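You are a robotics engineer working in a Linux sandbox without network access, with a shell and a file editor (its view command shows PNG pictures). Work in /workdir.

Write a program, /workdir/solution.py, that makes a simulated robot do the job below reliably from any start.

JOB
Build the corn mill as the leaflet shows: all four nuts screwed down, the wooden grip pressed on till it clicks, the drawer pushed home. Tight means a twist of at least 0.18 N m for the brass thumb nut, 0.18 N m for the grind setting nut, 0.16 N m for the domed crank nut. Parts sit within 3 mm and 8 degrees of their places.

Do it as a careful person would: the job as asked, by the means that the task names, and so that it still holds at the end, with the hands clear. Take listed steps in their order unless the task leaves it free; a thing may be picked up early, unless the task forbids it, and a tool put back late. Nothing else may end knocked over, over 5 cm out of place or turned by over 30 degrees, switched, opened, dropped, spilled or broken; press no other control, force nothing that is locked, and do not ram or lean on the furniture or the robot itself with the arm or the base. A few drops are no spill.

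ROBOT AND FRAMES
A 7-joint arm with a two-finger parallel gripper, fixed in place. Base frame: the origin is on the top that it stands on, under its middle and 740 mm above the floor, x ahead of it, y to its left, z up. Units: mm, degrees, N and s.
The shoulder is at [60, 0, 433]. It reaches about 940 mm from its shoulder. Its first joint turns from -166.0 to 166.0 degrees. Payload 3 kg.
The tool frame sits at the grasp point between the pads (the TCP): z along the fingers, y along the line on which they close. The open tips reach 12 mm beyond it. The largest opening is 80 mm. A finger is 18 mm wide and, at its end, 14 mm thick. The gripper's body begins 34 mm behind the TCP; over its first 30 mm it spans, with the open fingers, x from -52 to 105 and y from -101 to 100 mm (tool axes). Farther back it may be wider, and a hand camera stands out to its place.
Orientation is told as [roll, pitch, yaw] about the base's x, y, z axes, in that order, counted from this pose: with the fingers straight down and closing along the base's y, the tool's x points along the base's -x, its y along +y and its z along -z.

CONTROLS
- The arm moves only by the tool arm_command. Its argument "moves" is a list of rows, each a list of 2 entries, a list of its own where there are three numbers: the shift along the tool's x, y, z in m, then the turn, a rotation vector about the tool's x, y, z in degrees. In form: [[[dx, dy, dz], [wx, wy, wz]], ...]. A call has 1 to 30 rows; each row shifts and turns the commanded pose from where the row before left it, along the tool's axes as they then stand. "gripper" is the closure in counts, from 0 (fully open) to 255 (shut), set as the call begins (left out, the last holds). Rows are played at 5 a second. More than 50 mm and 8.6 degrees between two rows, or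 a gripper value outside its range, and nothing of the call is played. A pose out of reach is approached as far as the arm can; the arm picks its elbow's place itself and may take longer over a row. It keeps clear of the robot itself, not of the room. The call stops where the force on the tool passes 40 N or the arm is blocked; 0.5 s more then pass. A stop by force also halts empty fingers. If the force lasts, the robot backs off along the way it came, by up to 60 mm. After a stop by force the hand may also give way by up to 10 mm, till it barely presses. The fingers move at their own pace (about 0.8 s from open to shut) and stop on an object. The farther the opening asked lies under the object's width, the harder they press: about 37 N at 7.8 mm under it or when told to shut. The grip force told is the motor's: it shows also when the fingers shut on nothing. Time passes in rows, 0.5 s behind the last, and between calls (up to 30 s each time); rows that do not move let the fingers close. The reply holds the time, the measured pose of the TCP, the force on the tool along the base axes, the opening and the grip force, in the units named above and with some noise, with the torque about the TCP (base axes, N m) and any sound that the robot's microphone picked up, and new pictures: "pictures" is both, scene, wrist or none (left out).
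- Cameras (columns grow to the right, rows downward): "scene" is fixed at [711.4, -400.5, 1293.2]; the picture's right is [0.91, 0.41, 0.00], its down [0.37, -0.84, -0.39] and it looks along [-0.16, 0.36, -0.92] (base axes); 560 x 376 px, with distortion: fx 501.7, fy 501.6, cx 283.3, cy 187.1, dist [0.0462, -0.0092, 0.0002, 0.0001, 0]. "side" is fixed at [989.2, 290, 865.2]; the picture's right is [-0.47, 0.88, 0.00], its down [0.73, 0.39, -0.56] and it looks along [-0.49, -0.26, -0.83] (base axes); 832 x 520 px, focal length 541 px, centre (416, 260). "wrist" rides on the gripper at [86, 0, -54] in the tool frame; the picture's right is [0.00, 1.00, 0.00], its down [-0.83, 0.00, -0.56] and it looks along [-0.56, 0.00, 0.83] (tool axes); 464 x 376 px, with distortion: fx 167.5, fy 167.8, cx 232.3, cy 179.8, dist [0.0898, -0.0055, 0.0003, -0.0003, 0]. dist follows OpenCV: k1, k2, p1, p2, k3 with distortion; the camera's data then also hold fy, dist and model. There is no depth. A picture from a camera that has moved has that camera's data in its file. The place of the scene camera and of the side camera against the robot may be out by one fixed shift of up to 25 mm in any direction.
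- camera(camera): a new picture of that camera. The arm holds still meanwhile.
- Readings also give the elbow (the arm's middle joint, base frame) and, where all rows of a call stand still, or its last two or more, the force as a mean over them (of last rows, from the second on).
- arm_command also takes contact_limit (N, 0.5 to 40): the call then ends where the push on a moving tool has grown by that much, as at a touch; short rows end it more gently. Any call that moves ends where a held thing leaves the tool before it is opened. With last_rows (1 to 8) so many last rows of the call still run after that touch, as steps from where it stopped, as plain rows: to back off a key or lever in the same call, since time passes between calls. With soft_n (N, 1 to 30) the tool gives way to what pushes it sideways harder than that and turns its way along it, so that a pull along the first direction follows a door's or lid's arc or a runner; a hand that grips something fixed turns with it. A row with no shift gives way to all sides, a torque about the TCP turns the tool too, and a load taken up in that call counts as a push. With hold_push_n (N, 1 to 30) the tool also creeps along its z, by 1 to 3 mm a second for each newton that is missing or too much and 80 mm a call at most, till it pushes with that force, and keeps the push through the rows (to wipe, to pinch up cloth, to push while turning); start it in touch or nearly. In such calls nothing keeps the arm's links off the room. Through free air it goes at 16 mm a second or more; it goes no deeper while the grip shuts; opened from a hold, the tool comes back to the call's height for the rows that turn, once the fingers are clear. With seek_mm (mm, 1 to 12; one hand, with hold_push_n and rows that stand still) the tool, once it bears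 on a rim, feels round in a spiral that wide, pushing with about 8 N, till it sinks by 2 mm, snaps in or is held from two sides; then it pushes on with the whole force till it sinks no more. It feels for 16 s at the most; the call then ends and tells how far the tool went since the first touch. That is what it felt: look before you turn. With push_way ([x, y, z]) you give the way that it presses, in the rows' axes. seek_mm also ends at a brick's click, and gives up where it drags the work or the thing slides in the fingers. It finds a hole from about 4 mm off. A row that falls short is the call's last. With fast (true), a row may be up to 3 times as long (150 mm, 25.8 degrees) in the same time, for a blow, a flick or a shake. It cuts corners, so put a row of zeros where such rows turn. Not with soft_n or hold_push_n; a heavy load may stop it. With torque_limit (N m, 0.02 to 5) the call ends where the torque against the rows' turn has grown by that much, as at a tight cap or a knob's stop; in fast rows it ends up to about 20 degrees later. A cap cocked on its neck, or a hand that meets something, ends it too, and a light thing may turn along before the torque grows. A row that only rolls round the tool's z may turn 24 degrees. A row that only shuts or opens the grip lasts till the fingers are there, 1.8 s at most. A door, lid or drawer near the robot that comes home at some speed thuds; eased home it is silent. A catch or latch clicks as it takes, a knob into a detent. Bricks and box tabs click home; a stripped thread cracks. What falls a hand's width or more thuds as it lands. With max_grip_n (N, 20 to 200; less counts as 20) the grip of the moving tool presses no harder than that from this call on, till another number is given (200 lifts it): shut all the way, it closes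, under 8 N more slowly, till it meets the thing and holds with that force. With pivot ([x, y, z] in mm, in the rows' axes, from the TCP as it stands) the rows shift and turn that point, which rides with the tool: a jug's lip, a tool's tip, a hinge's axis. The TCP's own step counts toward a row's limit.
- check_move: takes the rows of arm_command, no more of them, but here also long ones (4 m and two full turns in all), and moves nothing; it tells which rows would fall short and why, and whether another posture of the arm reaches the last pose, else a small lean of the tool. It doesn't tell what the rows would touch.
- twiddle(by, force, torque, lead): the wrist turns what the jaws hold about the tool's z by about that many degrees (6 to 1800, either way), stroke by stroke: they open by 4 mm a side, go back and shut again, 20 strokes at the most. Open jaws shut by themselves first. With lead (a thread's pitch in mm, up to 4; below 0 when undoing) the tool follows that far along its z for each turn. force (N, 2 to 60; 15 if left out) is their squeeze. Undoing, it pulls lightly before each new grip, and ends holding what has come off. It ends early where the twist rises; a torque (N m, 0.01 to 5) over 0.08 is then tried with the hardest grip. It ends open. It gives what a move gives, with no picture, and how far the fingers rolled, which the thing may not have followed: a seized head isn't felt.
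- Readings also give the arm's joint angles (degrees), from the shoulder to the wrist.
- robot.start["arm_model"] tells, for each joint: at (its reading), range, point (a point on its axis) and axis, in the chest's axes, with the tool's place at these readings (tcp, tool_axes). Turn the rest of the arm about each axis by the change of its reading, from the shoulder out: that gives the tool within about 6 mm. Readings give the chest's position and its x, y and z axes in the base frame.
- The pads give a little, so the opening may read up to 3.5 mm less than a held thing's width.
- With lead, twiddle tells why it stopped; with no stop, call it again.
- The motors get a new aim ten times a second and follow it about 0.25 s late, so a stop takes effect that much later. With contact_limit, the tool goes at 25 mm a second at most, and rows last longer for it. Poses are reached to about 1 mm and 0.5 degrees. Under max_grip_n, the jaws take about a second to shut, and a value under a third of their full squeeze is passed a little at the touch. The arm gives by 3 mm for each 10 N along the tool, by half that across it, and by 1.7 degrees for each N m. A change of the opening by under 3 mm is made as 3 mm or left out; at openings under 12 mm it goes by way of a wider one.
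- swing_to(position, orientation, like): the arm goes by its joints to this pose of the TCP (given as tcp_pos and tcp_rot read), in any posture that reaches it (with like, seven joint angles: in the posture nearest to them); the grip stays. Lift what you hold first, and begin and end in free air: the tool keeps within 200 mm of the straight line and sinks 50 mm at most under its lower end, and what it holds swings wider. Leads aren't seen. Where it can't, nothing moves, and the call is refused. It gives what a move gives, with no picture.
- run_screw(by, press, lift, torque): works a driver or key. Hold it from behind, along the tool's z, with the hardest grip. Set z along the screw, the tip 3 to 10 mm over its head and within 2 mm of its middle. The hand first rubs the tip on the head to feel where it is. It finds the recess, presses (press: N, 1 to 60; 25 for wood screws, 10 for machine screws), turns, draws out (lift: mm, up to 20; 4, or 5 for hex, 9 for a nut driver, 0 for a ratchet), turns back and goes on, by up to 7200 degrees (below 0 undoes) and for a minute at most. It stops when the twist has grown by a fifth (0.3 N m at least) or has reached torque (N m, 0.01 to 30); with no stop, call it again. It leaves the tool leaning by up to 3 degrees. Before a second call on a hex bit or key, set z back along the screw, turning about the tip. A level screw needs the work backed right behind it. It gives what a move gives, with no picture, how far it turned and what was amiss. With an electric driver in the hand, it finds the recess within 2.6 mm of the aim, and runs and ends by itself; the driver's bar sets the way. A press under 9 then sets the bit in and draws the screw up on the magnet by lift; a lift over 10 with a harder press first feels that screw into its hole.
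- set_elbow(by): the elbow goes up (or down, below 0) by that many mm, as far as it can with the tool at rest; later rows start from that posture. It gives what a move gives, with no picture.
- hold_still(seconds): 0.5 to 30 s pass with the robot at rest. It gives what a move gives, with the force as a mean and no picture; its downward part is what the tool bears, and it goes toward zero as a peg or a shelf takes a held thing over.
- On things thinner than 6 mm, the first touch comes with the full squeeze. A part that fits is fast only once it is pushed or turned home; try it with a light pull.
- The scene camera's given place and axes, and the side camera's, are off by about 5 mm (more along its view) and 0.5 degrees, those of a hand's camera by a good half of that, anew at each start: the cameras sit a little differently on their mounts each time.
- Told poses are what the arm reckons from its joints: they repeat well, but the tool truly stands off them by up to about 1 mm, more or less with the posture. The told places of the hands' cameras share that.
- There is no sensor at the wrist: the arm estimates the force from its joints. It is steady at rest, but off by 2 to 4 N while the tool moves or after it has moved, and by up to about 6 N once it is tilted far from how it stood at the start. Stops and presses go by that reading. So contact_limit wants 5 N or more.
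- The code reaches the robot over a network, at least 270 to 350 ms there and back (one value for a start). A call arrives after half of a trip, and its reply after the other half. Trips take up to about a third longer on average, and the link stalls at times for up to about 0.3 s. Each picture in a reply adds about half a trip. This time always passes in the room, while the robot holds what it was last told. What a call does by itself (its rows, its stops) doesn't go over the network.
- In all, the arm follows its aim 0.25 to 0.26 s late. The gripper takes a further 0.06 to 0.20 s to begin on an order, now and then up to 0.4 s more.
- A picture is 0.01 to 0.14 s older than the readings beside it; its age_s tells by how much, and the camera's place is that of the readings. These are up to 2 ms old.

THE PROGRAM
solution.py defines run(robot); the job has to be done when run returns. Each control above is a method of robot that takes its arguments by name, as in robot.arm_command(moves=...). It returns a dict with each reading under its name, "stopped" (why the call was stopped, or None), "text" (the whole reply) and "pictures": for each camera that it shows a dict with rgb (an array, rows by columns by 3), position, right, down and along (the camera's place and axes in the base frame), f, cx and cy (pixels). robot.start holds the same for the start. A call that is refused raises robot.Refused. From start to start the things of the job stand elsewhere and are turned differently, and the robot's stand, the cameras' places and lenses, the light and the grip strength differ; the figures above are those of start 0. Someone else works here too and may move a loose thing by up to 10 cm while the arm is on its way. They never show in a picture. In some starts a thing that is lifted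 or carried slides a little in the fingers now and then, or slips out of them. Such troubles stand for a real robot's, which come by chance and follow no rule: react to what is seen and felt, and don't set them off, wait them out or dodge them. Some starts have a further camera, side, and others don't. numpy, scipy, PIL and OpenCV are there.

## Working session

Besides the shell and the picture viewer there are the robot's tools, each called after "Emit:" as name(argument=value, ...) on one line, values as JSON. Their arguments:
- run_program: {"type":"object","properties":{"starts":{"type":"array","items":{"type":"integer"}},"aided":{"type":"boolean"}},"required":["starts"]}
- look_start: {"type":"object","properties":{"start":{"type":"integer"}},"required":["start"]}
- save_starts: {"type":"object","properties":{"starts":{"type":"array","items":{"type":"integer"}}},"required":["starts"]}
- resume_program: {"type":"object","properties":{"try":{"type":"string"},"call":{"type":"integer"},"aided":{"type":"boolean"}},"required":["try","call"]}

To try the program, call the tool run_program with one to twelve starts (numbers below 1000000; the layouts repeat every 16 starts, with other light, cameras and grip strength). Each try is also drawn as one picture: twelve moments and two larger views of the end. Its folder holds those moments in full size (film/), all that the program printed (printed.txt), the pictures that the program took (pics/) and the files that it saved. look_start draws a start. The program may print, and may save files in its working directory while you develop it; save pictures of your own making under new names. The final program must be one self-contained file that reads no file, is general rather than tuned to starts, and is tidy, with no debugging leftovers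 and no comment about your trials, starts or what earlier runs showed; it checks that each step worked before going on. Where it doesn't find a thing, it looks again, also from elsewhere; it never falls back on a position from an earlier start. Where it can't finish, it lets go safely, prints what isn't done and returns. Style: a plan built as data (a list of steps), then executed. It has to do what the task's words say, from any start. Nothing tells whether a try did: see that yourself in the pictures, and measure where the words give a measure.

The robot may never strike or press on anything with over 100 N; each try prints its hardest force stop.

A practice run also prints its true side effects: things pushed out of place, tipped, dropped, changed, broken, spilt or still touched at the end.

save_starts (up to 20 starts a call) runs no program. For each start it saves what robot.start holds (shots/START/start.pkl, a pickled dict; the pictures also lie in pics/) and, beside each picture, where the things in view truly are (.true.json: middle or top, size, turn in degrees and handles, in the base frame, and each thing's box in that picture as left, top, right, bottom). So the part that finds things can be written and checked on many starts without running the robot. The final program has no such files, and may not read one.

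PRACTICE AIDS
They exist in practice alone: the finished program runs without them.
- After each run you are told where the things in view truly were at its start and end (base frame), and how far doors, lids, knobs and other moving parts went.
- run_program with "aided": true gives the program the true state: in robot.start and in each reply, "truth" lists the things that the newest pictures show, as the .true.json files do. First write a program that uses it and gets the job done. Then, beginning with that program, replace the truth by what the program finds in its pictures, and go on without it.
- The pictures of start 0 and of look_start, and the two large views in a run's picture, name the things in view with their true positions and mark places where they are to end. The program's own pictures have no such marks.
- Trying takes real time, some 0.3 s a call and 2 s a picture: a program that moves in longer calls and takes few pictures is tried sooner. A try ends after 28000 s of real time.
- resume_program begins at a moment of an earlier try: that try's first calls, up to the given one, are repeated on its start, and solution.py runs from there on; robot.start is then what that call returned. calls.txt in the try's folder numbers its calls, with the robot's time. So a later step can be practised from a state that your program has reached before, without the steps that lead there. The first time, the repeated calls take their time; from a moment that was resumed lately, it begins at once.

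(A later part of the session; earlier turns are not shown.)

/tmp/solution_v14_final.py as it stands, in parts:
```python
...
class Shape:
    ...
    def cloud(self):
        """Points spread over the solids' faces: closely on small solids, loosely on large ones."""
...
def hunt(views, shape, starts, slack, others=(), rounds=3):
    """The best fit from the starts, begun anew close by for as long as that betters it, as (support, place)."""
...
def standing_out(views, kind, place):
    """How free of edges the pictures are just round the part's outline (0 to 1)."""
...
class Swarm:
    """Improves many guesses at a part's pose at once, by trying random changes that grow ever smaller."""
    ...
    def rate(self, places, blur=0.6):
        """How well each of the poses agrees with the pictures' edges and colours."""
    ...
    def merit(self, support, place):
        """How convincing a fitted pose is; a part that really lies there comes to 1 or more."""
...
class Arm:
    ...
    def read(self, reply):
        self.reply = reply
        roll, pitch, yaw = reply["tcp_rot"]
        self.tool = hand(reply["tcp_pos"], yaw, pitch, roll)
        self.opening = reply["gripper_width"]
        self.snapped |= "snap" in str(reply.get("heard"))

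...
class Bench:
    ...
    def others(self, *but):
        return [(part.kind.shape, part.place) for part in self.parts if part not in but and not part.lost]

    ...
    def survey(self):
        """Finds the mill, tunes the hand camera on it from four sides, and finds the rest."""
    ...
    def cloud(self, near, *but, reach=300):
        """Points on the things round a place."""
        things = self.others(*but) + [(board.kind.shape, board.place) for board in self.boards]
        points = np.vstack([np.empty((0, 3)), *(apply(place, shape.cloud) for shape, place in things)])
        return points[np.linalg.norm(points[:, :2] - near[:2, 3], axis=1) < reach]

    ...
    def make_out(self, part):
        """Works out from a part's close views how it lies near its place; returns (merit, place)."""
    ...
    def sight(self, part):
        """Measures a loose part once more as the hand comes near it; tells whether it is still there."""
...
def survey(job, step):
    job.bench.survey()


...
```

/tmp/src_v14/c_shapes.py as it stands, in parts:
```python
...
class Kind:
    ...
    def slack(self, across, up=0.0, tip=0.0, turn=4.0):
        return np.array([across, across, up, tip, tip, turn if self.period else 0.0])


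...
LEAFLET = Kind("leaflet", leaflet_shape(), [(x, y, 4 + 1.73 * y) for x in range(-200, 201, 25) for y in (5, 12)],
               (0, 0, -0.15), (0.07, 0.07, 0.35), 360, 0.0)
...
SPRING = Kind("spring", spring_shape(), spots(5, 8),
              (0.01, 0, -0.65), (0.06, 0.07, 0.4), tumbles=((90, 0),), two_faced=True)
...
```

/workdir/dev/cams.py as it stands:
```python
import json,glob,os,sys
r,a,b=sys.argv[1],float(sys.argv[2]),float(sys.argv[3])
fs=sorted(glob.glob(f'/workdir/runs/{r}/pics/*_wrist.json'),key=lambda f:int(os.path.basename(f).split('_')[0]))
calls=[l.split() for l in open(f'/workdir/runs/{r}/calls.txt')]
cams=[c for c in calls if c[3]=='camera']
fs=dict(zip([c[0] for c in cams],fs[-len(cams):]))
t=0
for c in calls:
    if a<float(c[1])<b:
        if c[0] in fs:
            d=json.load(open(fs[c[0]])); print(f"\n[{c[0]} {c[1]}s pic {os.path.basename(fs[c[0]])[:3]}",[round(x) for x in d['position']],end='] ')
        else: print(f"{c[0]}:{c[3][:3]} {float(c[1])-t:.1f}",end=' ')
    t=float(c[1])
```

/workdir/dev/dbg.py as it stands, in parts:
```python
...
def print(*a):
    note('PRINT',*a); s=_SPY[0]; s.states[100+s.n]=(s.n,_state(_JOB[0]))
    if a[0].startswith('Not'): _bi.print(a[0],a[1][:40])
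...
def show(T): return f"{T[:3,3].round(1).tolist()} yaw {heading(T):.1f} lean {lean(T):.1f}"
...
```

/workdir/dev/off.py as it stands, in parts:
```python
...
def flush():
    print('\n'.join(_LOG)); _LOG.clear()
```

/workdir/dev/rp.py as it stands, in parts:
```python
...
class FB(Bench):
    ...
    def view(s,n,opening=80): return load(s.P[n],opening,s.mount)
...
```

Emit:
run_program(starts=[616,617,618,619,620,621,622,623,624,625,626,627])

```text
start 616: the program ran to its end; ended at 1274 s after 523 calls; force stops 0; side effects: none; picture: runs/042_start616/film.png
truly, at the start (base frame, mm): corn mill body middle [579.0, -91.0, 96.0], turned -179.0 degrees; meal drawer middle [885.0, 31.0, 31.0], turned -176.0 degrees; burr spring middle [397.0, -7.0, 16.0], turned -176.0 degrees; ring burr middle [759.0, 46.0, 20.0], turned -176.0 degrees; cone burr middle [404.0, -122.0, 35.0], turned -176.0 degrees; mill hopper middle [839.0, -104.0, 35.0], turned -176.0 degrees; mill crank middle [319.0, 53.0, 32.0], turned -176.0 degrees; brass thumb nut middle [327.0, -11.0, 16.0], turned -176.0 degrees; brass thumb nut middle [257.0, -16.0, 16.0], turned -176.0 degrees; grind setting nut middle [333.0, -116.0, 16.0], turned -176.0 degrees; domed crank nut middle [764.0, -23.0, 19.0], turned -176.0 degrees; wooden crank grip middle [264.0, -121.0, 27.0], turned -176.0 degrees; corn mill leaflet middle [562.0, -343.0, 133.0], turned -178.0 degrees; mill crank board middle [329.0, -46.0, 9.0], turned -176.0 degrees; green hose plug middle [129.0, -185.0, 16.0], turned -72.0 degrees
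truly, at the end (base frame, mm): corn mill body middle [580.0, -89.0, 96.0], turned -178.0 degrees; meal drawer middle [580.0, -72.0, 35.0], turned -178.0 degrees; burr spring middle [580.0, -93.0, 88.0], turned -159.0 degrees; ring burr middle [580.0, -94.0, 92.0], turned -178.0 degrees; cone burr middle [579.0, -94.0, 123.0], turned 177.0 degrees; mill hopper middle [581.0, -94.0, 125.0], turned -178.0 degrees; mill crank middle [582.0, -145.0, 182.0], turned -88.0 degrees; brass thumb nut middle [497.0, -97.0, 117.0], turned 173.0 degrees; brass thumb nut middle [663.0, -90.0, 117.0], turned -155.0 degrees; grind setting nut middle [580.0, -94.0, 157.0], turned 156.0 degrees; domed crank nut middle [580.0, -94.0, 189.0], turned 118.0 degrees; wooden crank grip middle [584.0, -198.0, 197.0], turned -145.0 degrees; corn mill leaflet middle [562.0, -343.0, 133.0], turned -178.0 degrees

start 617: the program ran to its end; ended at 1500 s after 599 calls; force stops 0; side effects: none; picture: runs/042_start617/film.png
truly, at the start (base frame, mm): corn mill body middle [582.0, -116.0, 96.0], turned -171.0 degrees; meal drawer middle [910.0, -29.0, 31.0], turned 176.0 degrees; burr spring middle [411.0, -22.0, 16.0], turned 179.0 degrees; ring burr middle [787.0, 3.0, 20.0], turned 176.0 degrees; cone burr middle [410.0, -137.0, 35.0], turned 179.0 degrees; mill hopper middle [846.0, -157.0, 35.0], turned 176.0 degrees; mill crank middle [339.0, 44.0, 32.0], turned 179.0 degrees; brass thumb nut middle [341.0, -21.0, 16.0], turned 179.0 degrees; brass thumb nut middle [271.0, -20.0, 16.0], turned 179.0 degrees; grind setting nut middle [340.0, -126.0, 16.0], turned 179.0 degrees; domed crank nut middle [782.0, -67.0, 19.0], turned 176.0 degrees; wooden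 crank grip middle [270.0, -125.0, 27.0], turned 179.0 degrees; corn mill leaflet middle [556.0, -363.0, 133.0], turned 174.0 degrees; mill crank board middle [341.0, -56.0, 9.0], turned 179.0 degrees; green hose plug middle [131.0, -179.0, 16.0], turned -77.0 degrees
truly, at the end (base frame, mm): corn mill body middle [582.0, -116.0, 96.0], turned -171.0 degrees; meal drawer middle [580.0, -100.0, 35.0], turned -171.0 degrees; burr spring middle [582.0, -120.0, 88.0], turned -142.0 degrees; ring burr middle [582.0, -121.0, 92.0], turned -172.0 degrees; cone burr middle [582.0, -121.0, 123.0], turned -180.0 degrees; mill hopper middle [583.0, -120.0, 125.0], turned -172.0 degrees; mill crank middle [590.0, -172.0, 182.0], turned -82.0 degrees; brass thumb nut middle [500.0, -133.0, 117.0], turned 168.0 degrees; brass thumb nut middle [665.0, -109.0, 117.0], turned 82.0 degrees; grind setting nut middle [582.0, -121.0, 157.0], turned 164.0 degrees; domed crank nut middle [582.0, -121.0, 189.0], turned 112.0 degrees; wooden crank grip middle [597.0, -225.0, 197.0], turned -144.0 degrees; corn mill leaflet middle [556.0, -363.0, 133.0], turned 174.0 degrees
put the cone burr on the spindle: the cone burr slipped out
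set the second thumb nut on its stud: the thumb nut slipped out

start 618: the program ran to its end; ended at 1285 s after 519 calls; force stops 0; side effects: none; picture: runs/042_start618/film.png
truly, at the start (base frame, mm): corn mill body middle [266.0, -453.0, 96.0], turned 119.0 degrees; meal drawer middle [580.0, -606.0, 31.0], turned 132.0 degrees; burr spring middle [201.0, -259.0, 16.0], turned 135.0 degrees; ring burr middle [514.0, -497.0, 20.0], turned 132.0 degrees; cone burr middle [120.0, -341.0, 35.0], turned 135.0 degrees; mill hopper middle [446.0, -653.0, 35.0], turned 132.0 degrees; mill crank middle [195.0, -161.0, 32.0], turned 135.0 degrees; brass thumb nut middle [151.0, -210.0, 16.0], turned 135.0 degrees; brass thumb nut middle [102.0, -160.0, 16.0], turned 135.0 degrees; grind setting nut middle [77.0, -284.0, 16.0], turned 135.0 degrees; domed crank nut middle [462.0, -544.0, 19.0], turned 132.0 degrees; wooden crank grip middle [28.0, -235.0, 27.0], turned 135.0 degrees; mill crank board middle [127.0, -235.0, 9.0], turned 135.0 degrees
truly, at the end (base frame, mm): corn mill body middle [266.0, -452.0, 96.0], turned 119.0 degrees; meal drawer middle [280.0, -445.0, 35.0], turned 119.0 degrees; burr spring middle [262.0, -454.0, 88.0], turned 116.0 degrees; ring burr middle [261.0, -454.0, 92.0], turned 59.0 degrees; cone burr middle [262.0, -454.0, 123.0], turned 134.0 degrees; mill hopper middle [263.0, -454.0, 125.0], turned 119.0 degrees; mill crank middle [217.0, -479.0, 182.0], turned -151.0 degrees; brass thumb nut middle [221.0, -382.0, 117.0], turned 117.0 degrees; brass thumb nut middle [302.0, -527.0, 117.0], turned -152.0 degrees; grind setting nut middle [261.0, -454.0, 157.0], turned 170.0 degrees; domed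 crank nut middle [261.0, -454.0, 189.0], turned 62.0 degrees; wooden crank grip middle [170.0, -505.0, 197.0], turned 164.0 degrees; corn mill leaflet middle [130.0, -685.0, 133.0], turned 137.0 degrees
put the ring burr in its socket: the ring burr is no longer where it was

start 619: the program ran to its end; ended at 1200 s after 484 calls; force stops 0; side effects: none; picture: runs/042_start619/film.png
truly, at the start (base frame, mm): corn mill body middle [596.0, -126.0, 96.0], turned 177.0 degrees; meal drawer middle [902.0, -5.0, 31.0], turned -180.0 degrees; burr spring middle [402.0, -34.0, 16.0], turned -180.0 degrees; ring burr middle [777.0, 17.0, 20.0], turned -180.0 degrees; cone burr middle [402.0, -149.0, 35.0], turned -180.0 degrees; mill hopper middle [847.0, -137.0, 35.0], turned -180.0 degrees; mill crank middle [328.0, 31.0, 32.0], turned -180.0 degrees; brass thumb nut middle [332.0, -34.0, 16.0], turned -180.0 degrees; brass thumb nut middle [262.0, -35.0, 16.0], turned -180.0 degrees; grind setting nut middle [332.0, -139.0, 16.0], turned -180.0 degrees; domed crank nut middle [777.0, -53.0, 19.0], turned -180.0 degrees; wooden crank grip middle [262.0, -140.0, 27.0], turned -180.0 degrees; corn mill leaflet middle [633.0, -379.0, 133.0], turned -172.0 degrees; green hose middle [107.0, -334.0, 12.0]; green hose plug middle [124.0, -196.0, 16.0], turned -76.0 degrees; mill crank board middle [332.0, -69.0, 9.0], turned -180.0 degrees
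truly, at the end (base frame, mm): corn mill body middle [596.0, -126.0, 96.0], turned 177.0 degrees; meal drawer middle [597.0, -109.0, 35.0], turned 177.0 degrees; burr spring middle [595.0, -131.0, 88.0], turned -169.0 degrees; ring burr middle [596.0, -131.0, 92.0], turned 117.0 degrees; cone burr middle [595.0, -131.0, 123.0], turned 171.0 degrees; mill hopper middle [597.0, -130.0, 125.0], turned 176.0 degrees; mill crank middle [593.0, -182.0, 182.0], turned -94.0 degrees; brass thumb nut middle [513.0, -126.0, 117.0], turned 163.0 degrees; brass thumb nut middle [679.0, -136.0, 117.0], turned -172.0 degrees; grind setting nut middle [596.0, -131.0, 157.0], turned 158.0 degrees; domed crank nut middle [596.0, -131.0, 189.0], turned 103.0 degrees; wooden crank grip middle [589.0, -235.0, 197.0], turned -153.0 degrees; corn mill leaflet middle [633.0, -379.0, 133.0], turned -172.0 degrees

start 620: the program ran to its end; ended at 1325 s after 548 calls; force stops 0; side effects: none; picture: runs/042_start620/film.png
truly, at the start (base frame, mm): corn mill body middle [262.0, -520.0, 96.0], turned 147.0 degrees; meal drawer middle [552.0, -688.0, 31.0], turned 131.0 degrees; burr spring middle [205.0, -327.0, 16.0], turned 132.0 degrees; ring burr middle [488.0, -578.0, 20.0], turned 131.0 degrees; cone burr middle [119.0, -403.0, 35.0], turned 132.0 degrees; mill hopper middle [417.0, -733.0, 35.0], turned 131.0 degrees; mill crank middle [205.0, -229.0, 32.0], turned 132.0 degrees; brass thumb nut middle [158.0, -274.0, 16.0], turned 132.0 degrees; brass thumb nut middle [112.0, -222.0, 16.0], turned 132.0 degrees; grind setting nut middle [80.0, -344.0, 16.0], turned 132.0 degrees; domed crank nut middle [435.0, -624.0, 19.0], turned 131.0 degrees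; wooden crank grip middle [33.0, -292.0, 27.0], turned 132.0 degrees; green hose middle [-215.0, -304.0, 12.0]; green hose plug middle [-100.0, -226.0, 16.0], turned -124.0 degrees; corn mill leaflet middle [112.0, -713.0, 133.0], turned 127.0 degrees; red hose middle [-268.0, -245.0, 12.0]
truly, at the end (base frame, mm): corn mill body middle [262.0, -520.0, 96.0], turned 147.0 degrees; meal drawer middle [272.0, -507.0, 35.0], turned 147.0 degrees; burr spring middle [259.0, -525.0, 88.0], turned 125.0 degrees; ring burr middle [259.0, -524.0, 92.0], turned 147.0 degrees; cone burr middle [260.0, -524.0, 123.0], turned 128.0 degrees; mill hopper middle [260.0, -524.0, 125.0], turned 147.0 degrees; mill crank middle [232.0, -567.0, 182.0], turned -123.0 degrees; brass thumb nut middle [190.0, -479.0, 117.0], turned 114.0 degrees; brass thumb nut middle [330.0, -569.0, 117.0], turned 173.0 degrees; grind setting nut middle [260.0, -524.0, 157.0], turned 112.0 degrees; domed crank nut middle [260.0, -524.0, 189.0], turned 33.0 degrees; wooden crank grip middle [203.0, -612.0, 197.0], turned 158.0 degrees; corn mill leaflet middle [112.0, -713.0, 133.0], turned 127.0 degrees

start 621: the program ran to its end; ended at 1298 s after 525 calls; force stops 0; side effects: none; picture: runs/042_start621/film.png
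truly, at the start (base frame, mm): corn mill body middle [576.0, -117.0, 96.0], turned -164.0 degrees; meal drawer middle [878.0, 22.0, 31.0], turned -176.0 degrees; burr spring middle [389.0, -35.0, 16.0], turned -176.0 degrees; ring burr middle [752.0, 35.0, 20.0], turned -176.0 degrees; cone burr middle [397.0, -150.0, 35.0], turned -176.0 degrees; mill hopper middle [833.0, -114.0, 35.0], turned -176.0 degrees; mill crank middle [310.0, 24.0, 32.0], turned -176.0 degrees; brass thumb nut middle [319.0, -41.0, 16.0], turned -176.0 degrees; brass thumb nut middle [249.0, -46.0, 16.0], turned -176.0 degrees; grind setting nut middle [327.0, -145.0, 16.0], turned -176.0 degrees; domed crank nut middle [757.0, -34.0, 19.0], turned -176.0 degrees; wooden crank grip middle [257.0, -151.0, 27.0], turned -176.0 degrees; green hose plug middle [124.0, -217.0, 16.0], turned -72.0 degrees; green hose middle [116.0, -356.0, 12.0]; mill crank board middle [321.0, -76.0, 9.0], turned -176.0 degrees; green hose plug middle [86.0, -220.0, 16.0], turned -96.0 degrees
truly, at the end (base frame, mm): corn mill body middle [575.0, -116.0, 96.0], turned -164.0 degrees; meal drawer middle [572.0, -101.0, 35.0], turned -164.0 degrees; burr spring middle [577.0, -121.0, 88.0], turned -158.0 degrees; ring burr middle [577.0, -121.0, 92.0], turned -164.0 degrees; cone burr middle [577.0, -121.0, 123.0], turned -159.0 degrees; mill hopper middle [578.0, -121.0, 125.0], turned -164.0 degrees; mill crank middle [591.0, -170.0, 182.0], turned -75.0 degrees; brass thumb nut middle [497.0, -144.0, 117.0], turned -173.0 degrees; brass thumb nut middle [657.0, -99.0, 117.0], turned -142.0 degrees; grind setting nut middle [577.0, -121.0, 157.0], turned 173.0 degrees; domed crank nut middle [577.0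, -121.0, 189.0], turned 117.0 degrees; wooden crank grip middle [605.0, -222.0, 197.0], turned -159.0 degrees; corn mill leaflet middle [656.0, -335.0, 133.0], turned -177.0 degrees

start 622: the program ran to its end; ended at 1218 s after 513 calls; force stops 0; side effects: none; picture: runs/042_start622/film.png
truly, at the start (base frame, mm): corn mill body middle [555.0, -104.0, 96.0], turned 180.0 degrees; meal drawer middle [883.0, 20.0, 31.0], turned -180.0 degrees; burr spring middle [374.0, -27.0, 16.0], turned -175.0 degrees; ring burr middle [758.0, 43.0, 20.0], turned -180.0 degrees; cone burr middle [384.0, -142.0, 35.0], turned -175.0 degrees; mill hopper middle [828.0, -112.0, 35.0], turned -180.0 degrees; mill crank middle [296.0, 32.0, 32.0], turned -175.0 degrees; brass thumb nut middle [305.0, -33.0, 16.0], turned -175.0 degrees; brass thumb nut middle [235.0, -38.0, 16.0], turned -175.0 degrees; grind setting nut middle [313.0, -137.0, 16.0], turned -175.0 degrees; domed crank nut middle [758.0, -27.0, 19.0], turned -180.0 degrees; wooden crank grip middle [243.0, -143.0, 27.0], turned -175.0 degrees
truly, at the end (base frame, mm): corn mill body middle [555.0, -102.0, 96.0], turned -179.0 degrees; meal drawer middle [556.0, -86.0, 35.0], turned -179.0 degrees; burr spring middle [556.0, -107.0, 88.0], turned -173.0 degrees; ring burr middle [555.0, -108.0, 92.0], turned 121.0 degrees; cone burr middle [555.0, -108.0, 123.0], turned -175.0 degrees; mill hopper middle [556.0, -107.0, 125.0], turned -180.0 degrees; mill crank middle [556.0, -159.0, 182.0], turned -90.0 degrees; brass thumb nut middle [473.0, -108.0, 117.0], turned 167.0 degrees; brass thumb nut middle [639.0, -107.0, 117.0], turned -160.0 degrees; grind setting nut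 middle [556.0, -107.0, 157.0], turned -171.0 degrees; domed crank nut middle [556.0, -107.0, 189.0], turned 111.0 degrees; wooden crank grip middle [556.0, -212.0, 197.0], turned -145.0 degrees; corn mill leaflet middle [559.0, -334.0, 133.0], turned -176.0 degrees

start 623: the program ran to its end; ended at 1334 s after 546 calls; force stops 0; side effects: none; picture: runs/042_start623/film.png
truly, at the start (base frame, mm): corn mill body middle [574.0, -208.0, 96.0], turned -175.0 degrees; meal drawer middle [896.0, -93.0, 31.0], turned 177.0 degrees; burr spring middle [395.0, -69.0, 16.0], turned 176.0 degrees; ring burr middle [772.0, -63.0, 20.0], turned 177.0 degrees; cone burr middle [387.0, -184.0, 35.0], turned 176.0 degrees; mill hopper middle [834.0, -221.0, 35.0], turned 177.0 degrees; mill crank middle [326.0, 0.0, 32.0], turned 176.0 degrees; brass thumb nut middle [325.0, -65.0, 16.0], turned 176.0 degrees; brass thumb nut middle [255.0, -60.0, 16.0], turned 176.0 degrees; grind setting nut middle [318.0, -170.0, 16.0], turned 176.0 degrees; domed crank nut middle [768.0, -133.0, 19.0], turned 177.0 degrees; wooden crank grip middle [248.0, -165.0, 27.0], turned 176.0 degrees; corn mill leaflet middle [547.0, -421.0, 133.0], turned 179.0 degrees; green hose middle [80.0, -348.0, 12.0]; green hose plug middle [107.0, -211.0, 16.0], turned -80.0 degrees; mill crank board middle [323.0, -100.0, 9.0], turned 176.0 degrees
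truly, at the end (base frame, mm): corn mill body middle [575.0, -206.0, 96.0], turned -174.0 degrees; meal drawer middle [573.0, -189.0, 35.0], turned -174.0 degrees; burr spring middle [575.0, -211.0, 88.0], turned -160.0 degrees; ring burr middle [575.0, -211.0, 92.0], turned 126.0 degrees; cone burr middle [575.0, -211.0, 123.0], turned -179.0 degrees; mill hopper middle [577.0, -210.0, 125.0], turned -174.0 degrees; mill crank middle [581.0, -261.0, 182.0], turned -84.0 degrees; brass thumb nut middle [493.0, -219.0, 117.0], turned 166.0 degrees; brass thumb nut middle [658.0, -202.0, 117.0], turned -164.0 degrees; grind setting nut middle [576.0, -211.0, 157.0], turned -169.0 degrees; domed crank nut middle [576.0, -211.0, 189.0], turned 117.0 degrees; wooden crank grip middle [586.0, -315.0, 197.0], turned -148.0 degrees; corn mill leaflet middle [547.0, -421.0, 133.0], turned 179.0 degrees

start 624: the program ran to its end; ended at 1620 s after 646 calls; force stops 0; side effects: none; picture: runs/042_start624/film.png
truly, at the start (base frame, mm): corn mill body middle [528.0, -86.0, 96.0], turned -165.0 degrees; meal drawer middle [835.0, 38.0, 31.0], turned -177.0 degrees; burr spring middle [332.0, -8.0, 16.0], turned -176.0 degrees; ring burr middle [709.0, 55.0, 20.0], turned -177.0 degrees; cone burr middle [341.0, -122.0, 35.0], turned -176.0 degrees; mill hopper middle [787.0, -96.0, 35.0], turned -177.0 degrees; mill crank middle [254.0, 51.0, 32.0], turned -176.0 degrees; brass thumb nut middle [262.0, -13.0, 16.0], turned -176.0 degrees; brass thumb nut middle [193.0, -19.0, 16.0], turned -176.0 degrees; grind setting nut middle [271.0, -118.0, 16.0], turned -176.0 degrees; domed crank nut middle [713.0, -15.0, 19.0], turned -177.0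 degrees; wooden crank grip middle [201.0, -123.0, 27.0], turned -176.0 degrees; corn mill leaflet middle [580.0, -315.0, 133.0], turned 180.0 degrees; mill crank board middle [265.0, -48.0, 9.0], turned -176.0 degrees
truly, at the end (base frame, mm): corn mill body middle [528.0, -86.0, 96.0], turned -165.0 degrees; meal drawer middle [523.0, -71.0, 35.0], turned -165.0 degrees; burr spring middle [529.0, -92.0, 88.0], turned -164.0 degrees; ring burr middle [529.0, -91.0, 92.0], turned 135.0 degrees; cone burr middle [528.0, -91.0, 123.0], turned -161.0 degrees; mill hopper middle [529.0, -90.0, 125.0], turned -165.0 degrees; mill crank middle [542.0, -140.0, 182.0], turned -75.0 degrees; brass thumb nut middle [449.0, -112.0, 117.0], turned -173.0 degrees; brass thumb nut middle [609.0, -70.0, 117.0], turned 126.0 degrees; grind setting nut middle [529.0, -91.0, 157.0], turned -145.0 degrees; domed crank nut middle [529.0, -91.0, 189.0], turned 130.0 degrees; wooden crank grip middle [555.0, -192.0, 197.0], turned 79.0 degrees; corn mill leaflet middle [580.0, -315.0, 133.0], turned 180.0 degrees
put the spring on the spindle: the spring is no longer where it was

start 625: the program ran to its end; ended at 1393 s after 572 calls; force stops 0; side effects: none; picture: runs/042_start625/film.png
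truly, at the start (base frame, mm): corn mill body middle [603.0, -89.0, 96.0], turned -169.0 degrees; meal drawer middle [919.0, 18.0, 31.0], turned -180.0 degrees; burr spring middle [415.0, 3.0, 16.0], turned -179.0 degrees; ring burr middle [794.0, 40.0, 20.0], turned -180.0 degrees; cone burr middle [418.0, -111.0, 35.0], turned -179.0 degrees; mill hopper middle [864.0, -114.0, 35.0], turned -180.0 degrees; mill crank middle [340.0, 67.0, 32.0], turned -179.0 degrees; brass thumb nut middle [345.0, 2.0, 16.0], turned -179.0 degrees; brass thumb nut middle [275.0, 0.0, 16.0], turned -179.0 degrees; grind setting nut middle [348.0, -103.0, 16.0], turned -179.0 degrees; domed crank nut middle [794.0, -30.0, 19.0], turned -180.0 degrees; wooden crank grip middle [278.0, -105.0, 27.0], turned -179.0 degrees; corn mill leaflet middle [567.0, -315.0, 133.0], turned -178.0 degrees; mill crank board middle [346.0, -33.0, 9.0], turned -179.0 degrees; green hose plug middle [142.0, -165.0, 16.0], turned -75.0 degrees
truly, at the end (base frame, mm): corn mill body middle [603.0, -88.0, 96.0], turned -169.0 degrees; meal drawer middle [600.0, -72.0, 35.0], turned -169.0 degrees; burr spring middle [604.0, -93.0, 88.0], turned -162.0 degrees; ring burr middle [604.0, -94.0, 92.0], turned -169.0 degrees; cone burr middle [604.0, -93.0, 123.0], turned -169.0 degrees; mill hopper middle [605.0, -94.0, 125.0], turned -169.0 degrees; mill crank middle [614.0, -144.0, 182.0], turned -79.0 degrees; brass thumb nut middle [522.0, -109.0, 117.0], turned 177.0 degrees; brass thumb nut middle [685.0, -78.0, 117.0], turned 175.0 degrees; grind setting nut middle [604.0, -93.0, 157.0], turned 170.0 degrees; domed crank nut middle [604.0, -93.0, 189.0], turned 54.0 degrees; wooden crank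 grip middle [624.0, -196.0, 197.0], turned -137.0 degrees; corn mill leaflet middle [567.0, -315.0, 133.0], turned -178.0 degrees
set the domed nut on the spindle: the domed nut is no longer where it was
set the domed nut on the spindle: the domed nut lies otherwise than it seemed to

start 626: the program ran to its end; ended at 1791 s after 713 calls; force stops 0; side effects: none; picture: runs/042_start626/film.png
truly, at the start (base frame, mm): corn mill body middle [223.0, -488.0, 96.0], turned 138.0 degrees; meal drawer middle [539.0, -621.0, 31.0], turned 141.0 degrees; burr spring middle [191.0, -274.0, 16.0], turned 133.0 degrees; ring burr middle [457.0, -524.0, 20.0], turned 141.0 degrees; cone burr middle [107.0, -352.0, 35.0], turned 133.0 degrees; mill hopper middle [413.0, -689.0, 35.0], turned 141.0 degrees; mill crank middle [188.0, -175.0, 32.0], turned 133.0 degrees; brass thumb nut middle [143.0, -222.0, 16.0], turned 133.0 degrees; brass thumb nut middle [95.0, -171.0, 16.0], turned 133.0 degrees; grind setting nut middle [66.0, -294.0, 16.0], turned 133.0 degrees; domed crank nut middle [412.0, -579.0, 19.0], turned 141.0 degrees; wooden crank grip middle [19.0, -243.0, 27.0], turned 133.0 degrees; corn mill leaflet middle [88.0, -655.0, 133.0], turned 133.0 degrees; green hose middle [-222.0, -257.0, 12.0]; green hose plug middle [-108.0, -176.0, 16.0], turned -123.0 degrees; green hose plug middle [-134.0, -148.0, 16.0], turned -147.0 degrees
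truly, at the end (base frame, mm): corn mill body middle [223.0, -486.0, 96.0], turned 138.0 degrees; meal drawer middle [234.0, -474.0, 35.0], turned 138.0 degrees; burr spring middle [219.0, -490.0, 88.0], turned 116.0 degrees; ring burr middle [219.0, -490.0, 92.0], turned 138.0 degrees; cone burr middle [219.0, -490.0, 123.0], turned 122.0 degrees; mill hopper middle [220.0, -490.0, 125.0], turned 138.0 degrees; mill crank middle [185.0, -528.0, 182.0], turned -132.0 degrees; brass thumb nut middle [158.0, -434.0, 117.0], turned 81.0 degrees; brass thumb nut middle [281.0, -545.0, 117.0], turned -131.0 degrees; grind setting nut middle [220.0, -490.0, 157.0], turned 102.0 degrees; domed crank nut middle [220.0, -490.0, 189.0], turned 58.0 degrees; wooden crank grip middle [149.0, -567.0, 197.0], turned 151.0 degrees; corn mill leaflet middle [94.0, -639.0, 133.0], turned 128.0 degrees
put the spring on the spindle: the spring is no longer where it was

start 627: the program ran to its end; ended at 1245 s after 516 calls; force stops 0; side effects: none; picture: runs/042_start627/film.png
truly, at the start (base frame, mm): corn mill body middle [211.0, -475.0, 96.0], turned 132.0 degrees; meal drawer middle [547.0, -658.0, 31.0], turned 119.0 degrees; burr spring middle [196.0, -267.0, 16.0], turned 134.0 degrees; ring burr middle [507.0, -537.0, 20.0], turned 119.0 degrees; cone burr middle [113.0, -347.0, 35.0], turned 134.0 degrees; mill hopper middle [405.0, -674.0, 35.0], turned 119.0 degrees; mill crank middle [193.0, -169.0, 32.0], turned 134.0 degrees; brass thumb nut middle [148.0, -217.0, 16.0], turned 134.0 degrees; brass thumb nut middle [100.0, -166.0, 16.0], turned 134.0 degrees; grind setting nut middle [72.0, -289.0, 16.0], turned 134.0 degrees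; domed crank nut middle [446.0, -571.0, 19.0], turned 119.0 degrees; wooden crank grip middle [23.0, -238.0, 27.0], turned 134.0 degrees
truly, at the end (base frame, mm): corn mill body middle [213.0, -475.0, 96.0], turned 133.0 degrees; meal drawer middle [225.0, -464.0, 35.0], turned 133.0 degrees; burr spring middle [210.0, -478.0, 88.0], turned 142.0 degrees; ring burr middle [209.0, -479.0, 92.0], turned 73.0 degrees; cone burr middle [210.0, -479.0, 123.0], turned 149.0 degrees; mill hopper middle [210.0, -479.0, 125.0], turned 134.0 degrees; mill crank middle [172.0, -514.0, 182.0], turned -137.0 degrees; brass thumb nut middle [152.0, -418.0, 117.0], turned 102.0 degrees; brass thumb nut middle [267.0, -539.0, 117.0], turned -138.0 degrees; grind setting nut middle [209.0, -479.0, 157.0], turned 156.0 degrees; domed crank nut middle [210.0, -479.0, 189.0], turned 61.0 degrees; wooden crank grip middle [134.0, -550.0, 197.0], turned 176.0 degrees; corn mill leaflet middle [103.0, -660.0, 133.0], turned 135.0 degrees
```

```bash
cd /workdir; md5sum solution.py /tmp/solution_v14_final.py runs/042_start626/solution.py
python3 dev/cams.py 042_start626 110 760 | sed 's/ [0-9]*:arm / /g; s/ [0-9]*:che [0-9.]*/ c/g' | cut -c1-110 | head -90
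```

```text
f47fe7855775f2f46b41aa291578546a  solution.py
f47fe7855775f2f46b41aa291578546a  /tmp/solution_v14_final.py
f47fe7855775f2f46b41aa291578546a  runs/042_start626/solution.py
39:arm 8.0 1.4 3.2 6.9 1.0 2.1 2.4 2.5 
[47 130.0s pic 062 [385, -344, 299]] c c 6.2 
[51 138.7s pic 067 [115, -228, 145]] 1.7 
[53 140.7s pic 069 [115, -229, 106]] 1.7 3.6 2.4 2.1 
[58 150.8s pic 075 [96, -396, 298]] 5.9 
[60 157.0s pic 078 [240, -202, 124]] 4.2 
[62 161.5s pic 080 [106, -251, 124]] 4.3 
[64 166.1s pic 083 [199, -359, 124]] 15.9 6.9 1.2 
[68 190.5s pic 088 [277, -423, 277]] 3.6 
[70 194.4s pic 091 [156, -431, 278]] 3.6 
[72 198.3s pic 093 [157, -548, 278]] 3.4 
[74 202.0s pic 095 [269, -561, 279]] 1.8 5.3 77:set 1.1 78:swi 3.4 4.4 
[80 218.3s pic 102 [126, -469, 284]] 1.9 
[82 220.5s pic 105 [210, -390, 283]] 5.9 
[84 226.7s pic 107 [358, -435, 284]] 2.0 
[86 229.0s pic 109 [300, -504, 282]] 10.8 
[88 240.1s pic 112 [285, -183, 119]] 4.2 
[90 244.7s pic 114 [164, -255, 119]] 4.2 
[92 249.3s pic 116 [273, -346, 118]] 8.5 3.4 
[95 261.5s pic 120 [197, -361, 124]] 4.3 
[97 266.1s pic 122 [106, -253, 122]] 4.3 
[99 270.7s pic 124 [240, -202, 123]] 6.4 
[101 277.4s pic 127 [240, -202, 123]] 4.2 
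[103 282.0s pic 129 [107, -252, 124]] 4.1 
[105 286.4s pic 131 [199, -360, 123]] 8.6 3.6 
[108 298.9s pic 135 [233, -330, 116]] 4.3 
[110 303.5s pic 137 [130, -232, 116]] 4.2 
[112 308.0s pic 139 [256, -169, 117]] 6.9 5.0 3.7 
[116 323.9s pic 144 [244, -182, 125]] 4.2 
[118 328.4s pic 146 [112, -238, 126]] 4.2 
[120 333.0s pic 149 [209, -342, 125]] 8.9 2.3 
[123 344.6s pic 152 [93, -480, 283]] 1.8 
[125 346.8s pic 154 [177, -413, 283]] 6.0 
[127 353.1s pic 157 [392, -402, 284]] 2.0 
[129 355.4s pic 159 [339, -479, 283]] 9.0 
[131 364.7s pic 161 [270, -153, 122]] 4.2 
[133 369.4s pic 163 [146, -228, 123]] 4.2 
[135 373.9s pic 166 [257, -316, 123]] 8.6 3.4 
[138 386.2s pic 169 [199, -360, 123]] 4.3 
[140 390.9s pic 171 [106, -252, 123]] 4.2 
[142 395.4s pic 174 [240, -203, 122]] 8.2 3.4 
[145 407.4s pic 177 [178, -432, 227]] 4.2 
[147 412.0s pic 179 [38, -433, 227]] 4.2 
[149 416.5s pic 182 [86, -566, 227]] 7.0 2.3 
[152 426.2s pic 185 [163, -576, 272]] 4.2 
[154 430.8s pic 187 [96, -450, 273]] 4.2 
[156 435.3s pic 189 [237, -431, 274]] 8.3 
[158 443.9s pic 192 [248, -323, 227]] 4.2 
[160 448.4s pic 194 [110, -356, 227]] 4.2 
[162 452.9s pic 196 [187, -474, 227]] 7.7 2.0 
[165 463.0s pic 199 [136, -450, 282]] 1.8 
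[167 465.1s pic 201 [219, -364, 283]] 5.8 
[169 471.3s pic 204 [350, -471, 282]] 1.8 
[171 473.4s pic 206 [291, -536, 282]] 9.6 
[173 483.3s pic 208 [-55, -512, 300]] 4.3 
[175 487.9s pic 210 [-182, -451, 300]] 4.2 
[177 492.4s pic 212 [-199, -592, 299]] 9.8 
[179 502.6s pic 215 [-192, -273, 119]] 4.2 
[181 507.1s pic 217 [-137, -142, 120]] 4.2 
[183 511.6s pic 219 [-33, -240, 120]] c c 7.2 3.6 
[188 528.9s pic 224 [108, -245, 146]] 1.9 
[190 531.1s pic 227 [107, -246, 106]] 11.0 1.3 1.6 1.9 4.2 
[196 551.5s pic 233 [152, -432, 272]] 1.7 4.6 1.3 4.1 1.2 1.6 1.5 
[204 567.8s pic 242 [102, -386, 298]] 5.7 
[206 574.0s pic 244 [278, -427, 227]] 4.2 
[208 578.5s pic 246 [140, -457, 227]] 4.2 
[210 583.1s pic 248 [216, -577, 227]] c c 5.4 
[214 591.3s pic 253 [468, -510, 181]] 1.7 
[216 593.4s pic 255 [451, -529, 154]] 3.2 1.8 1.6 1.9 5.3 
[222 607.6s pic 261 [198, -512, 326]] 1.7 6.8 7.0 3.4 1.0 1.5 1.6 2.0 3.3 
[232 636.2s pic 272 [106, -600, 298]] c c 4.9 
[236 643.4s pic 276 [31, -308, 183]] 1.7 
[238 645.5s pic 278 [32, -307, 146]] 3.1 1.4 1.9 1.8 4.2 
[244 658.2s pic 285 [153, -433, 313]] 1.8 6.8 4.9 1.2 1.7 1.4 
[251 676.4s pic 292 [102, -387, 297]] c c 4.3 
[255 682.6s pic 296 [335, -629, 180]] 1.9 
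[257 684.8s pic 298 [335, -630, 143]] 3.4 1.3 1.7 1.8 4.9 
[263 698.2s pic 305 [143, -429, 301]] 2.1 6.9 2.4 
[267 709.9s pic 309 [143, -428, 228]] 2.3 2.6 1.6 
[271 716.7s pic 313 [143, -427, 226]] 3.0 2.0 
[274 722.1s pic 316 [146, -427, 218]] 2.1 1.6 1.7 
[278 727.8s pic 320 [67, -446, 298]] c c 4.1 
[282 734.6s pic 325 [97, -194, 166]] 1.7 
[284 736.6s pic 327 [89, -191, 129]] 2.9 1.3 1.9 1.8 4.1 
[290 749.0s pic 333 [104, -387, 233]] 1.8 3.3 
```

View /workdir/runs/042_start626/film.png

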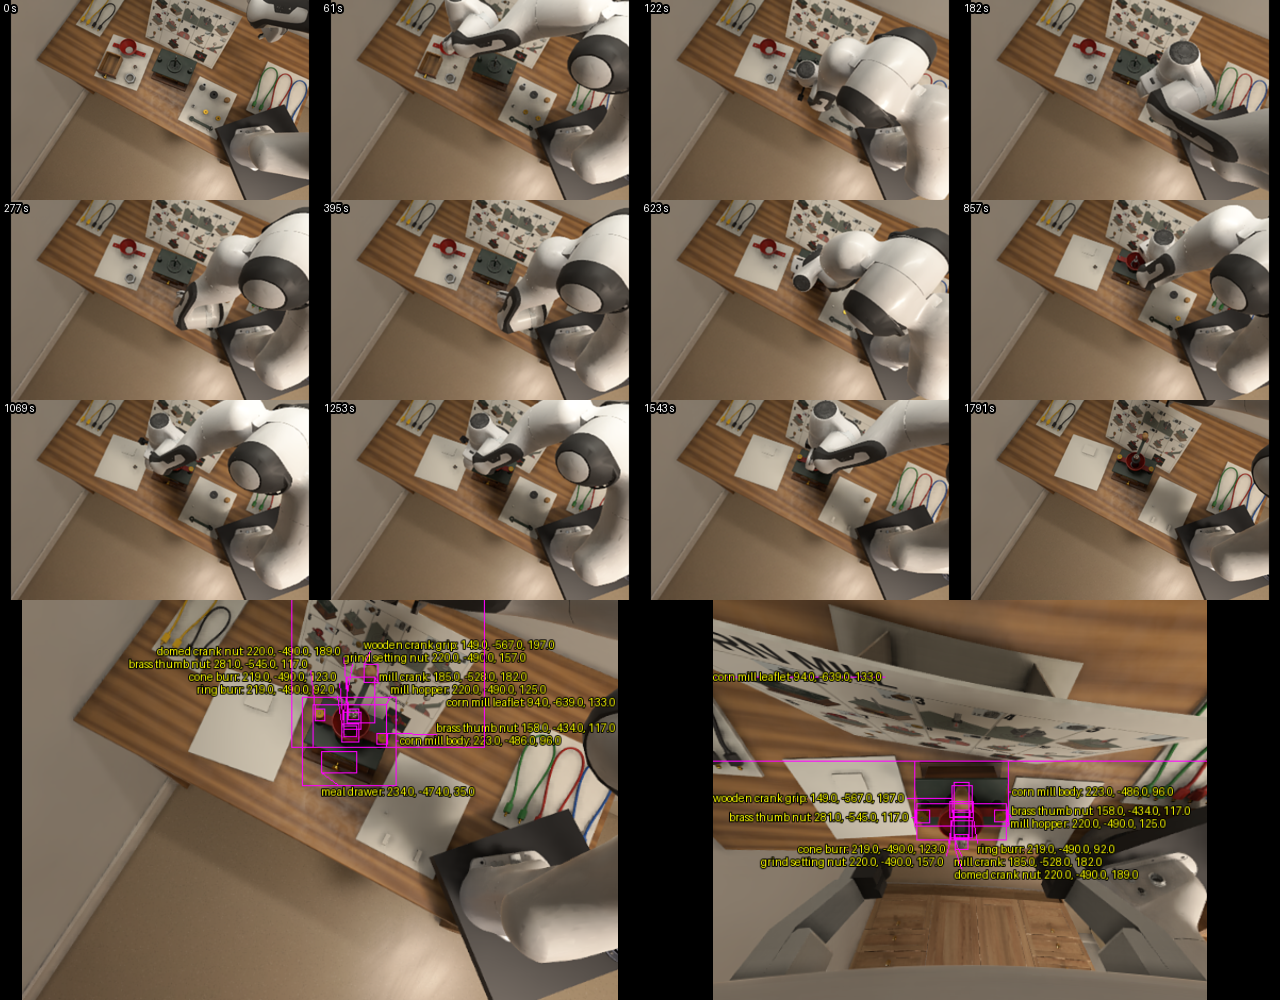

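```bash
cd /workdir && python3 dev/cams.py 042_start624 120 200 | sed 's/ [0-9]*:arm / /g; s/ [0-9]*:che [0-9.]*/ c/g' | cut -c1-60; cat > dev/t63.py <<'E'
exec(open('/workdir/dev/rp.py').read())
run='042_start626'
b=FB(run,4); b.survey(); print([l for l in _LOG if l.startswith(('calib','leaf','found spring'))]); _LOG.clear()
sp=[p for p in b.parts if p.kind is SPRING][0]; P0=sp.place.copy()
lf=[p for p in b.parts if p.kind is LEAFLET][0]; print('leaflet',show(lf.place),show(lf.middle))
for n in (51,53):
    b.look=lambda: b.view(n,30); b.sight(sp)
flush()
for ns in ((60,62,64),(101,103,105),(138,140,142)):
    sp.views=[b.view(n) for n in ns]; sp.place=P0; sp.lost=True
    m,pl=b.make_out(sp); flush()
    sw=Swarm(sp.views,SPRING,b.others(sp),b.cloud(sp.place,sp))
    s,pl=hunt(sp.views,SPRING.shape,[P0],SPRING.slack(2,.3),b.others(sp),2)
    print('   true: support',round(s,2),'rate',sw.rate(pl[None]).round(2),'stand',round(standing_out(sp.views,SPRING,pl),2),'merit',round(sw.merit(s,pl),2),show(pl))
ims=[cv2.imread(f'/workdir/runs/{run}/pics/{n:03d}_wrist.png') for n in (69,75,242,208,210,212)]
cv2.imwrite('/tmp/m626.png',np.vstack([np.hstack(ims[:3]),np.hstack(ims[3:])]))
E
python3 dev/t63.py | cut -c1-260; grep -n -B1 -A6 "^SPRING\|^LEAFLET" src/c_shapes.py
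```

```text
44:arm 2.4 2.5 
[46 125.2s pic 061 [501, 128, 297]] c c 6.2 
[50 134.1s pic 066 [286, -34, 166]] 1.9 
[52 136.3s pic 068 [277, -39, 128]] 1.8 3.7 2.3 1.3 2.3 58:s
[61 155.6s pic 079 [400, -180, 298]] 7.0 
[63 163.0s pic 082 [430, -42, 123]] 4.2 
[65 167.6s pic 084 [292, -74, 124]] 4.2 
[67 172.2s pic 087 [309, 68, 124]] 17.4 2.1 
[70 192.0s pic 091 [504, -3, 277]] 3.9 
[72 196.2s pic 093 [444, -111, 277]] 3.7 
['calibration [219.6,-490.6,0.0] yaw 138.6 lean 0.0 0.47 [-1.96,0.1,1.05,-0.14,0.03,-0.0]', 'leaflet 0.32 [-64.0,117.6,0.0] yaw -5.2 lean 0.0', 'found spring 0.39 at [190.7,-271.4,8.0] yaw 0.0 lean 0.0']
leaflet [189.9, -621.1, 0.0] yaw 133.4 lean 0.0 [119.1, -688.1, 132.0] yaw 0.0 lean 0.0
sight spring 0.37 [-0.4,-1.5,0.0,0.0,0.0,0.0] at [190.3,-272.9,8.0] yaw 0.0 lean 0.0 0.43
sight spring 0.38 [0.1,0.0,0.0,0.0,0.0,0.0] at [190.5,-272.8,8.0] yaw 0.0 lean 0.0 0.34
E [(90,0),(84,2),(82,6),(79,0),(77,90),(65,90)]
make out spring 0.9 col 0.81 [190.6,-275.3,6.8] yaw -97.0 lean 0.0 at [190.6,-275.3,6.8] yaw -97.0 lean 0.0
   true: support 0.32 rate [0.37] stand 0.67 merit 0.81 [190.4, -272.7, 7.9] yaw 0.0 lean 0.0
E [(98,0),(94,0),(91,3),(90,8),(90,8),(89,7)]
make out spring 0.98 col 0.85 [191.4,-273.3,6.6] yaw 108.7 lean 0.0 at [191.4,-273.3,6.6] yaw 108.7 lean 0.0
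   true: support 0.35 rate [0.45] stand 0.68 merit 0.88 [190.2, -272.7, 7.6] yaw 0.0 lean 0.0
E [(97,0),(95,0),(90,2),(84,0),(84,4),(80,8)]
make out spring 0.97 col 0.86 [190.1,-272.9,8.3] yaw -91.9 lean 0.0 at [190.1,-272.9,8.3] yaw -91.9 lean 0.0
   true: support 0.37 rate [0.41] stand 0.68 merit 0.88 [190.2, -273.0, 8.3] yaw 0.0 lean 0.0
147-            (-0.1, -0.02, -1.05), (0.07, 0.07, 0.45), 360, 0.0)
148:LEAFLET = Kind("leaflet", leaflet_shape(), [(x, y, 4 + 1.73 * y) for x in range(-200, 201, 25) for y in (5, 12)],
149-               (0, 0, -0.15), (0.07, 0.07, 0.35), 360, 0.0)
150-BOARDS = [Kind("board", shape, [(x, y, BOARD) for x in range(-100, 101, 40) for y in range(-125, 126, 50)],
151-               (0, 0, -0.15), (0.07, 0.07, 0.35), 180, 0.0)
152-          for shape in (board_shape(110, (-38, -100, 5, 15, 18), (52, -100, 5, 15, 18), (-70, -35, 3, 3, 18)),
153-                        board_shape(125, (0, 70, 30, 25, 14)))]
154-DRAWER = Kind("drawer", drawer_shape(), [(x, y, 30) for x in (-30, 0, 30) for y in (15, 45, 75, 100)],
155-              (0.26, -0.37, -0.9), (0.08, 0.12, 0.35), 360)
156:SPRING = Kind("spring", spring_shape(), spots(5, 8),
157-              (0.01, 0, -0.65), (0.06, 0.07, 0.4), tumbles=((90, 0),), two_faced=True)
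158-RING = Kind("ring burr", ring_shape(), spots(23, 20),
159-            (0, 0.01, -0.7), (0.06, 0.07, 0.5), 60, tumbles=((90, 0),), two_faced=True)
160-CONE = Kind("cone burr", Shape(1.5).lathe([(16.6, 0), (9.1, 23), (9.1, 54)]).circle(5.3, 54),
161-            spots(7, 12) + spots(6, 35), (0.03, -0.01, -0.8), tumbles=((98, 0),))
162-HOPPER = Kind("hopper", hopper_shape(), spots(36, 28) + [(x, 0, 4) for x in (-70, -60, 60, 70)],
```

View /tmp/m626.png

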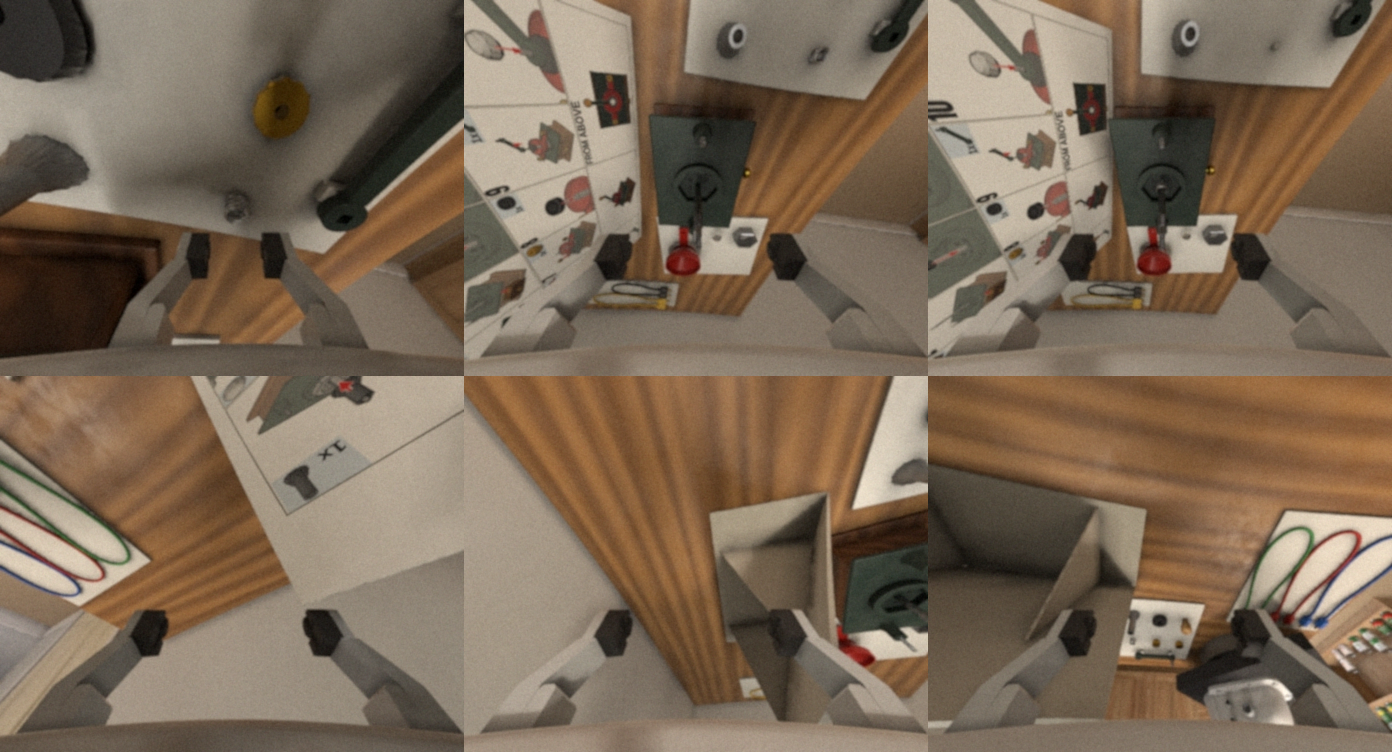

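```bash
cd /workdir && cat > dev/t64.py <<'E'
import re,glob,numpy as np
for name in ('spring','domed nut'):
    there,gone,mt,mg=[],[],[],[]
    for f in glob.glob('runs/0[23][0-9]_*/log.txt'):
        if f[5:8]<'027': continue
        for l in open(f):
            m=re.match(rf'sight {name} (\S+) \S+ TRUE\[(\S+)\].* (\S+)$',l.strip())
            if m:
                d=np.linalg.norm(eval(m[2])[:2]); (there if d<4 else gone).append(round(float(m[3])+float(m[1])/2,2))
            m=re.match(rf'make out {name} (\S+) col .* lean (\S+) TRUE(?:\(old\))?\[(\S+)\]',l.strip())
            if m and float(m[2])<5:
                d=np.linalg.norm(eval(m[3])[:2]); (mt if d<4 else mg).append(float(m[1]))
    print(name,'sight there',len(there),sorted(there)[:10],'gone',sorted(gone)[::-1][:14])
    print('   upright merit there',len(mt),sorted(mt)[:8],'gone',len(mg),sorted(mg)[::-1][:20])
E
python3 dev/t64.py; grep -n -A9 "^def leaflet_shape" src/c_shapes.py
```

```text
spring sight there 139 [0.43, 0.45, 0.48, 0.53, 0.55, 0.55, 0.56, 0.57, 0.58, 0.58] gone [0.89, 0.88, 0.81, 0.76, 0.7, 0.7, 0.69, 0.66, 0.63, 0.62, 0.57, 0.56, 0.55, 0.54]
   upright merit there 55 [0.9, 0.99, 0.99, 1.02, 1.04, 1.04, 1.05, 1.05] gone 16 [1.01, 0.98, 0.9, 0.9, 0.85, 0.85, 0.85, 0.84, 0.84, 0.83, 0.83, 0.8, 0.79, 0.78, 0.69, 0.6]
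domed nut sight there 51 [0.29, 0.39, 0.79, 0.85, 0.88, 0.88, 0.9, 0.92, 0.93, 0.94] gone [1.12, 1.02, 1.0, 0.84, 0.78, 0.67, 0.58, 0.53, 0.46, 0.46, 0.43, 0.39, 0.3, 0.28]
   upright merit there 7 [1.13, 1.25, 1.28, 1.28, 1.28, 1.29, 1.34] gone 30 [1.01, 0.89, 0.88, 0.88, 0.87, 0.87, 0.86, 0.86, 0.85, 0.85, 0.85, 0.84, 0.84, 0.84, 0.83, 0.83, 0.82, 0.81, 0.81, 0.8]
84:def leaflet_shape():
85-    """Origin under the middle of the lower edge; the sheet leans back towards +y."""
86-    shape = Shape(6.0).solid([(x, y, z) for x in (-210, 210) for y, z in ((0, 0), (0, 4), (150, 264), (195, 0))])
87-    for side in (-210, 210):
88-        shape.line((side, 0, 4), (side, 150, 264))
89-    return shape.line((-210, 0, 4), (210, 0, 4)).line((-200, 50, 90.7), (200, 50, 90.7))
90-
91-
92-def spots(radius, z):
93-    return [(*corner, z) for corner in regular(8, radius, 10)]
```

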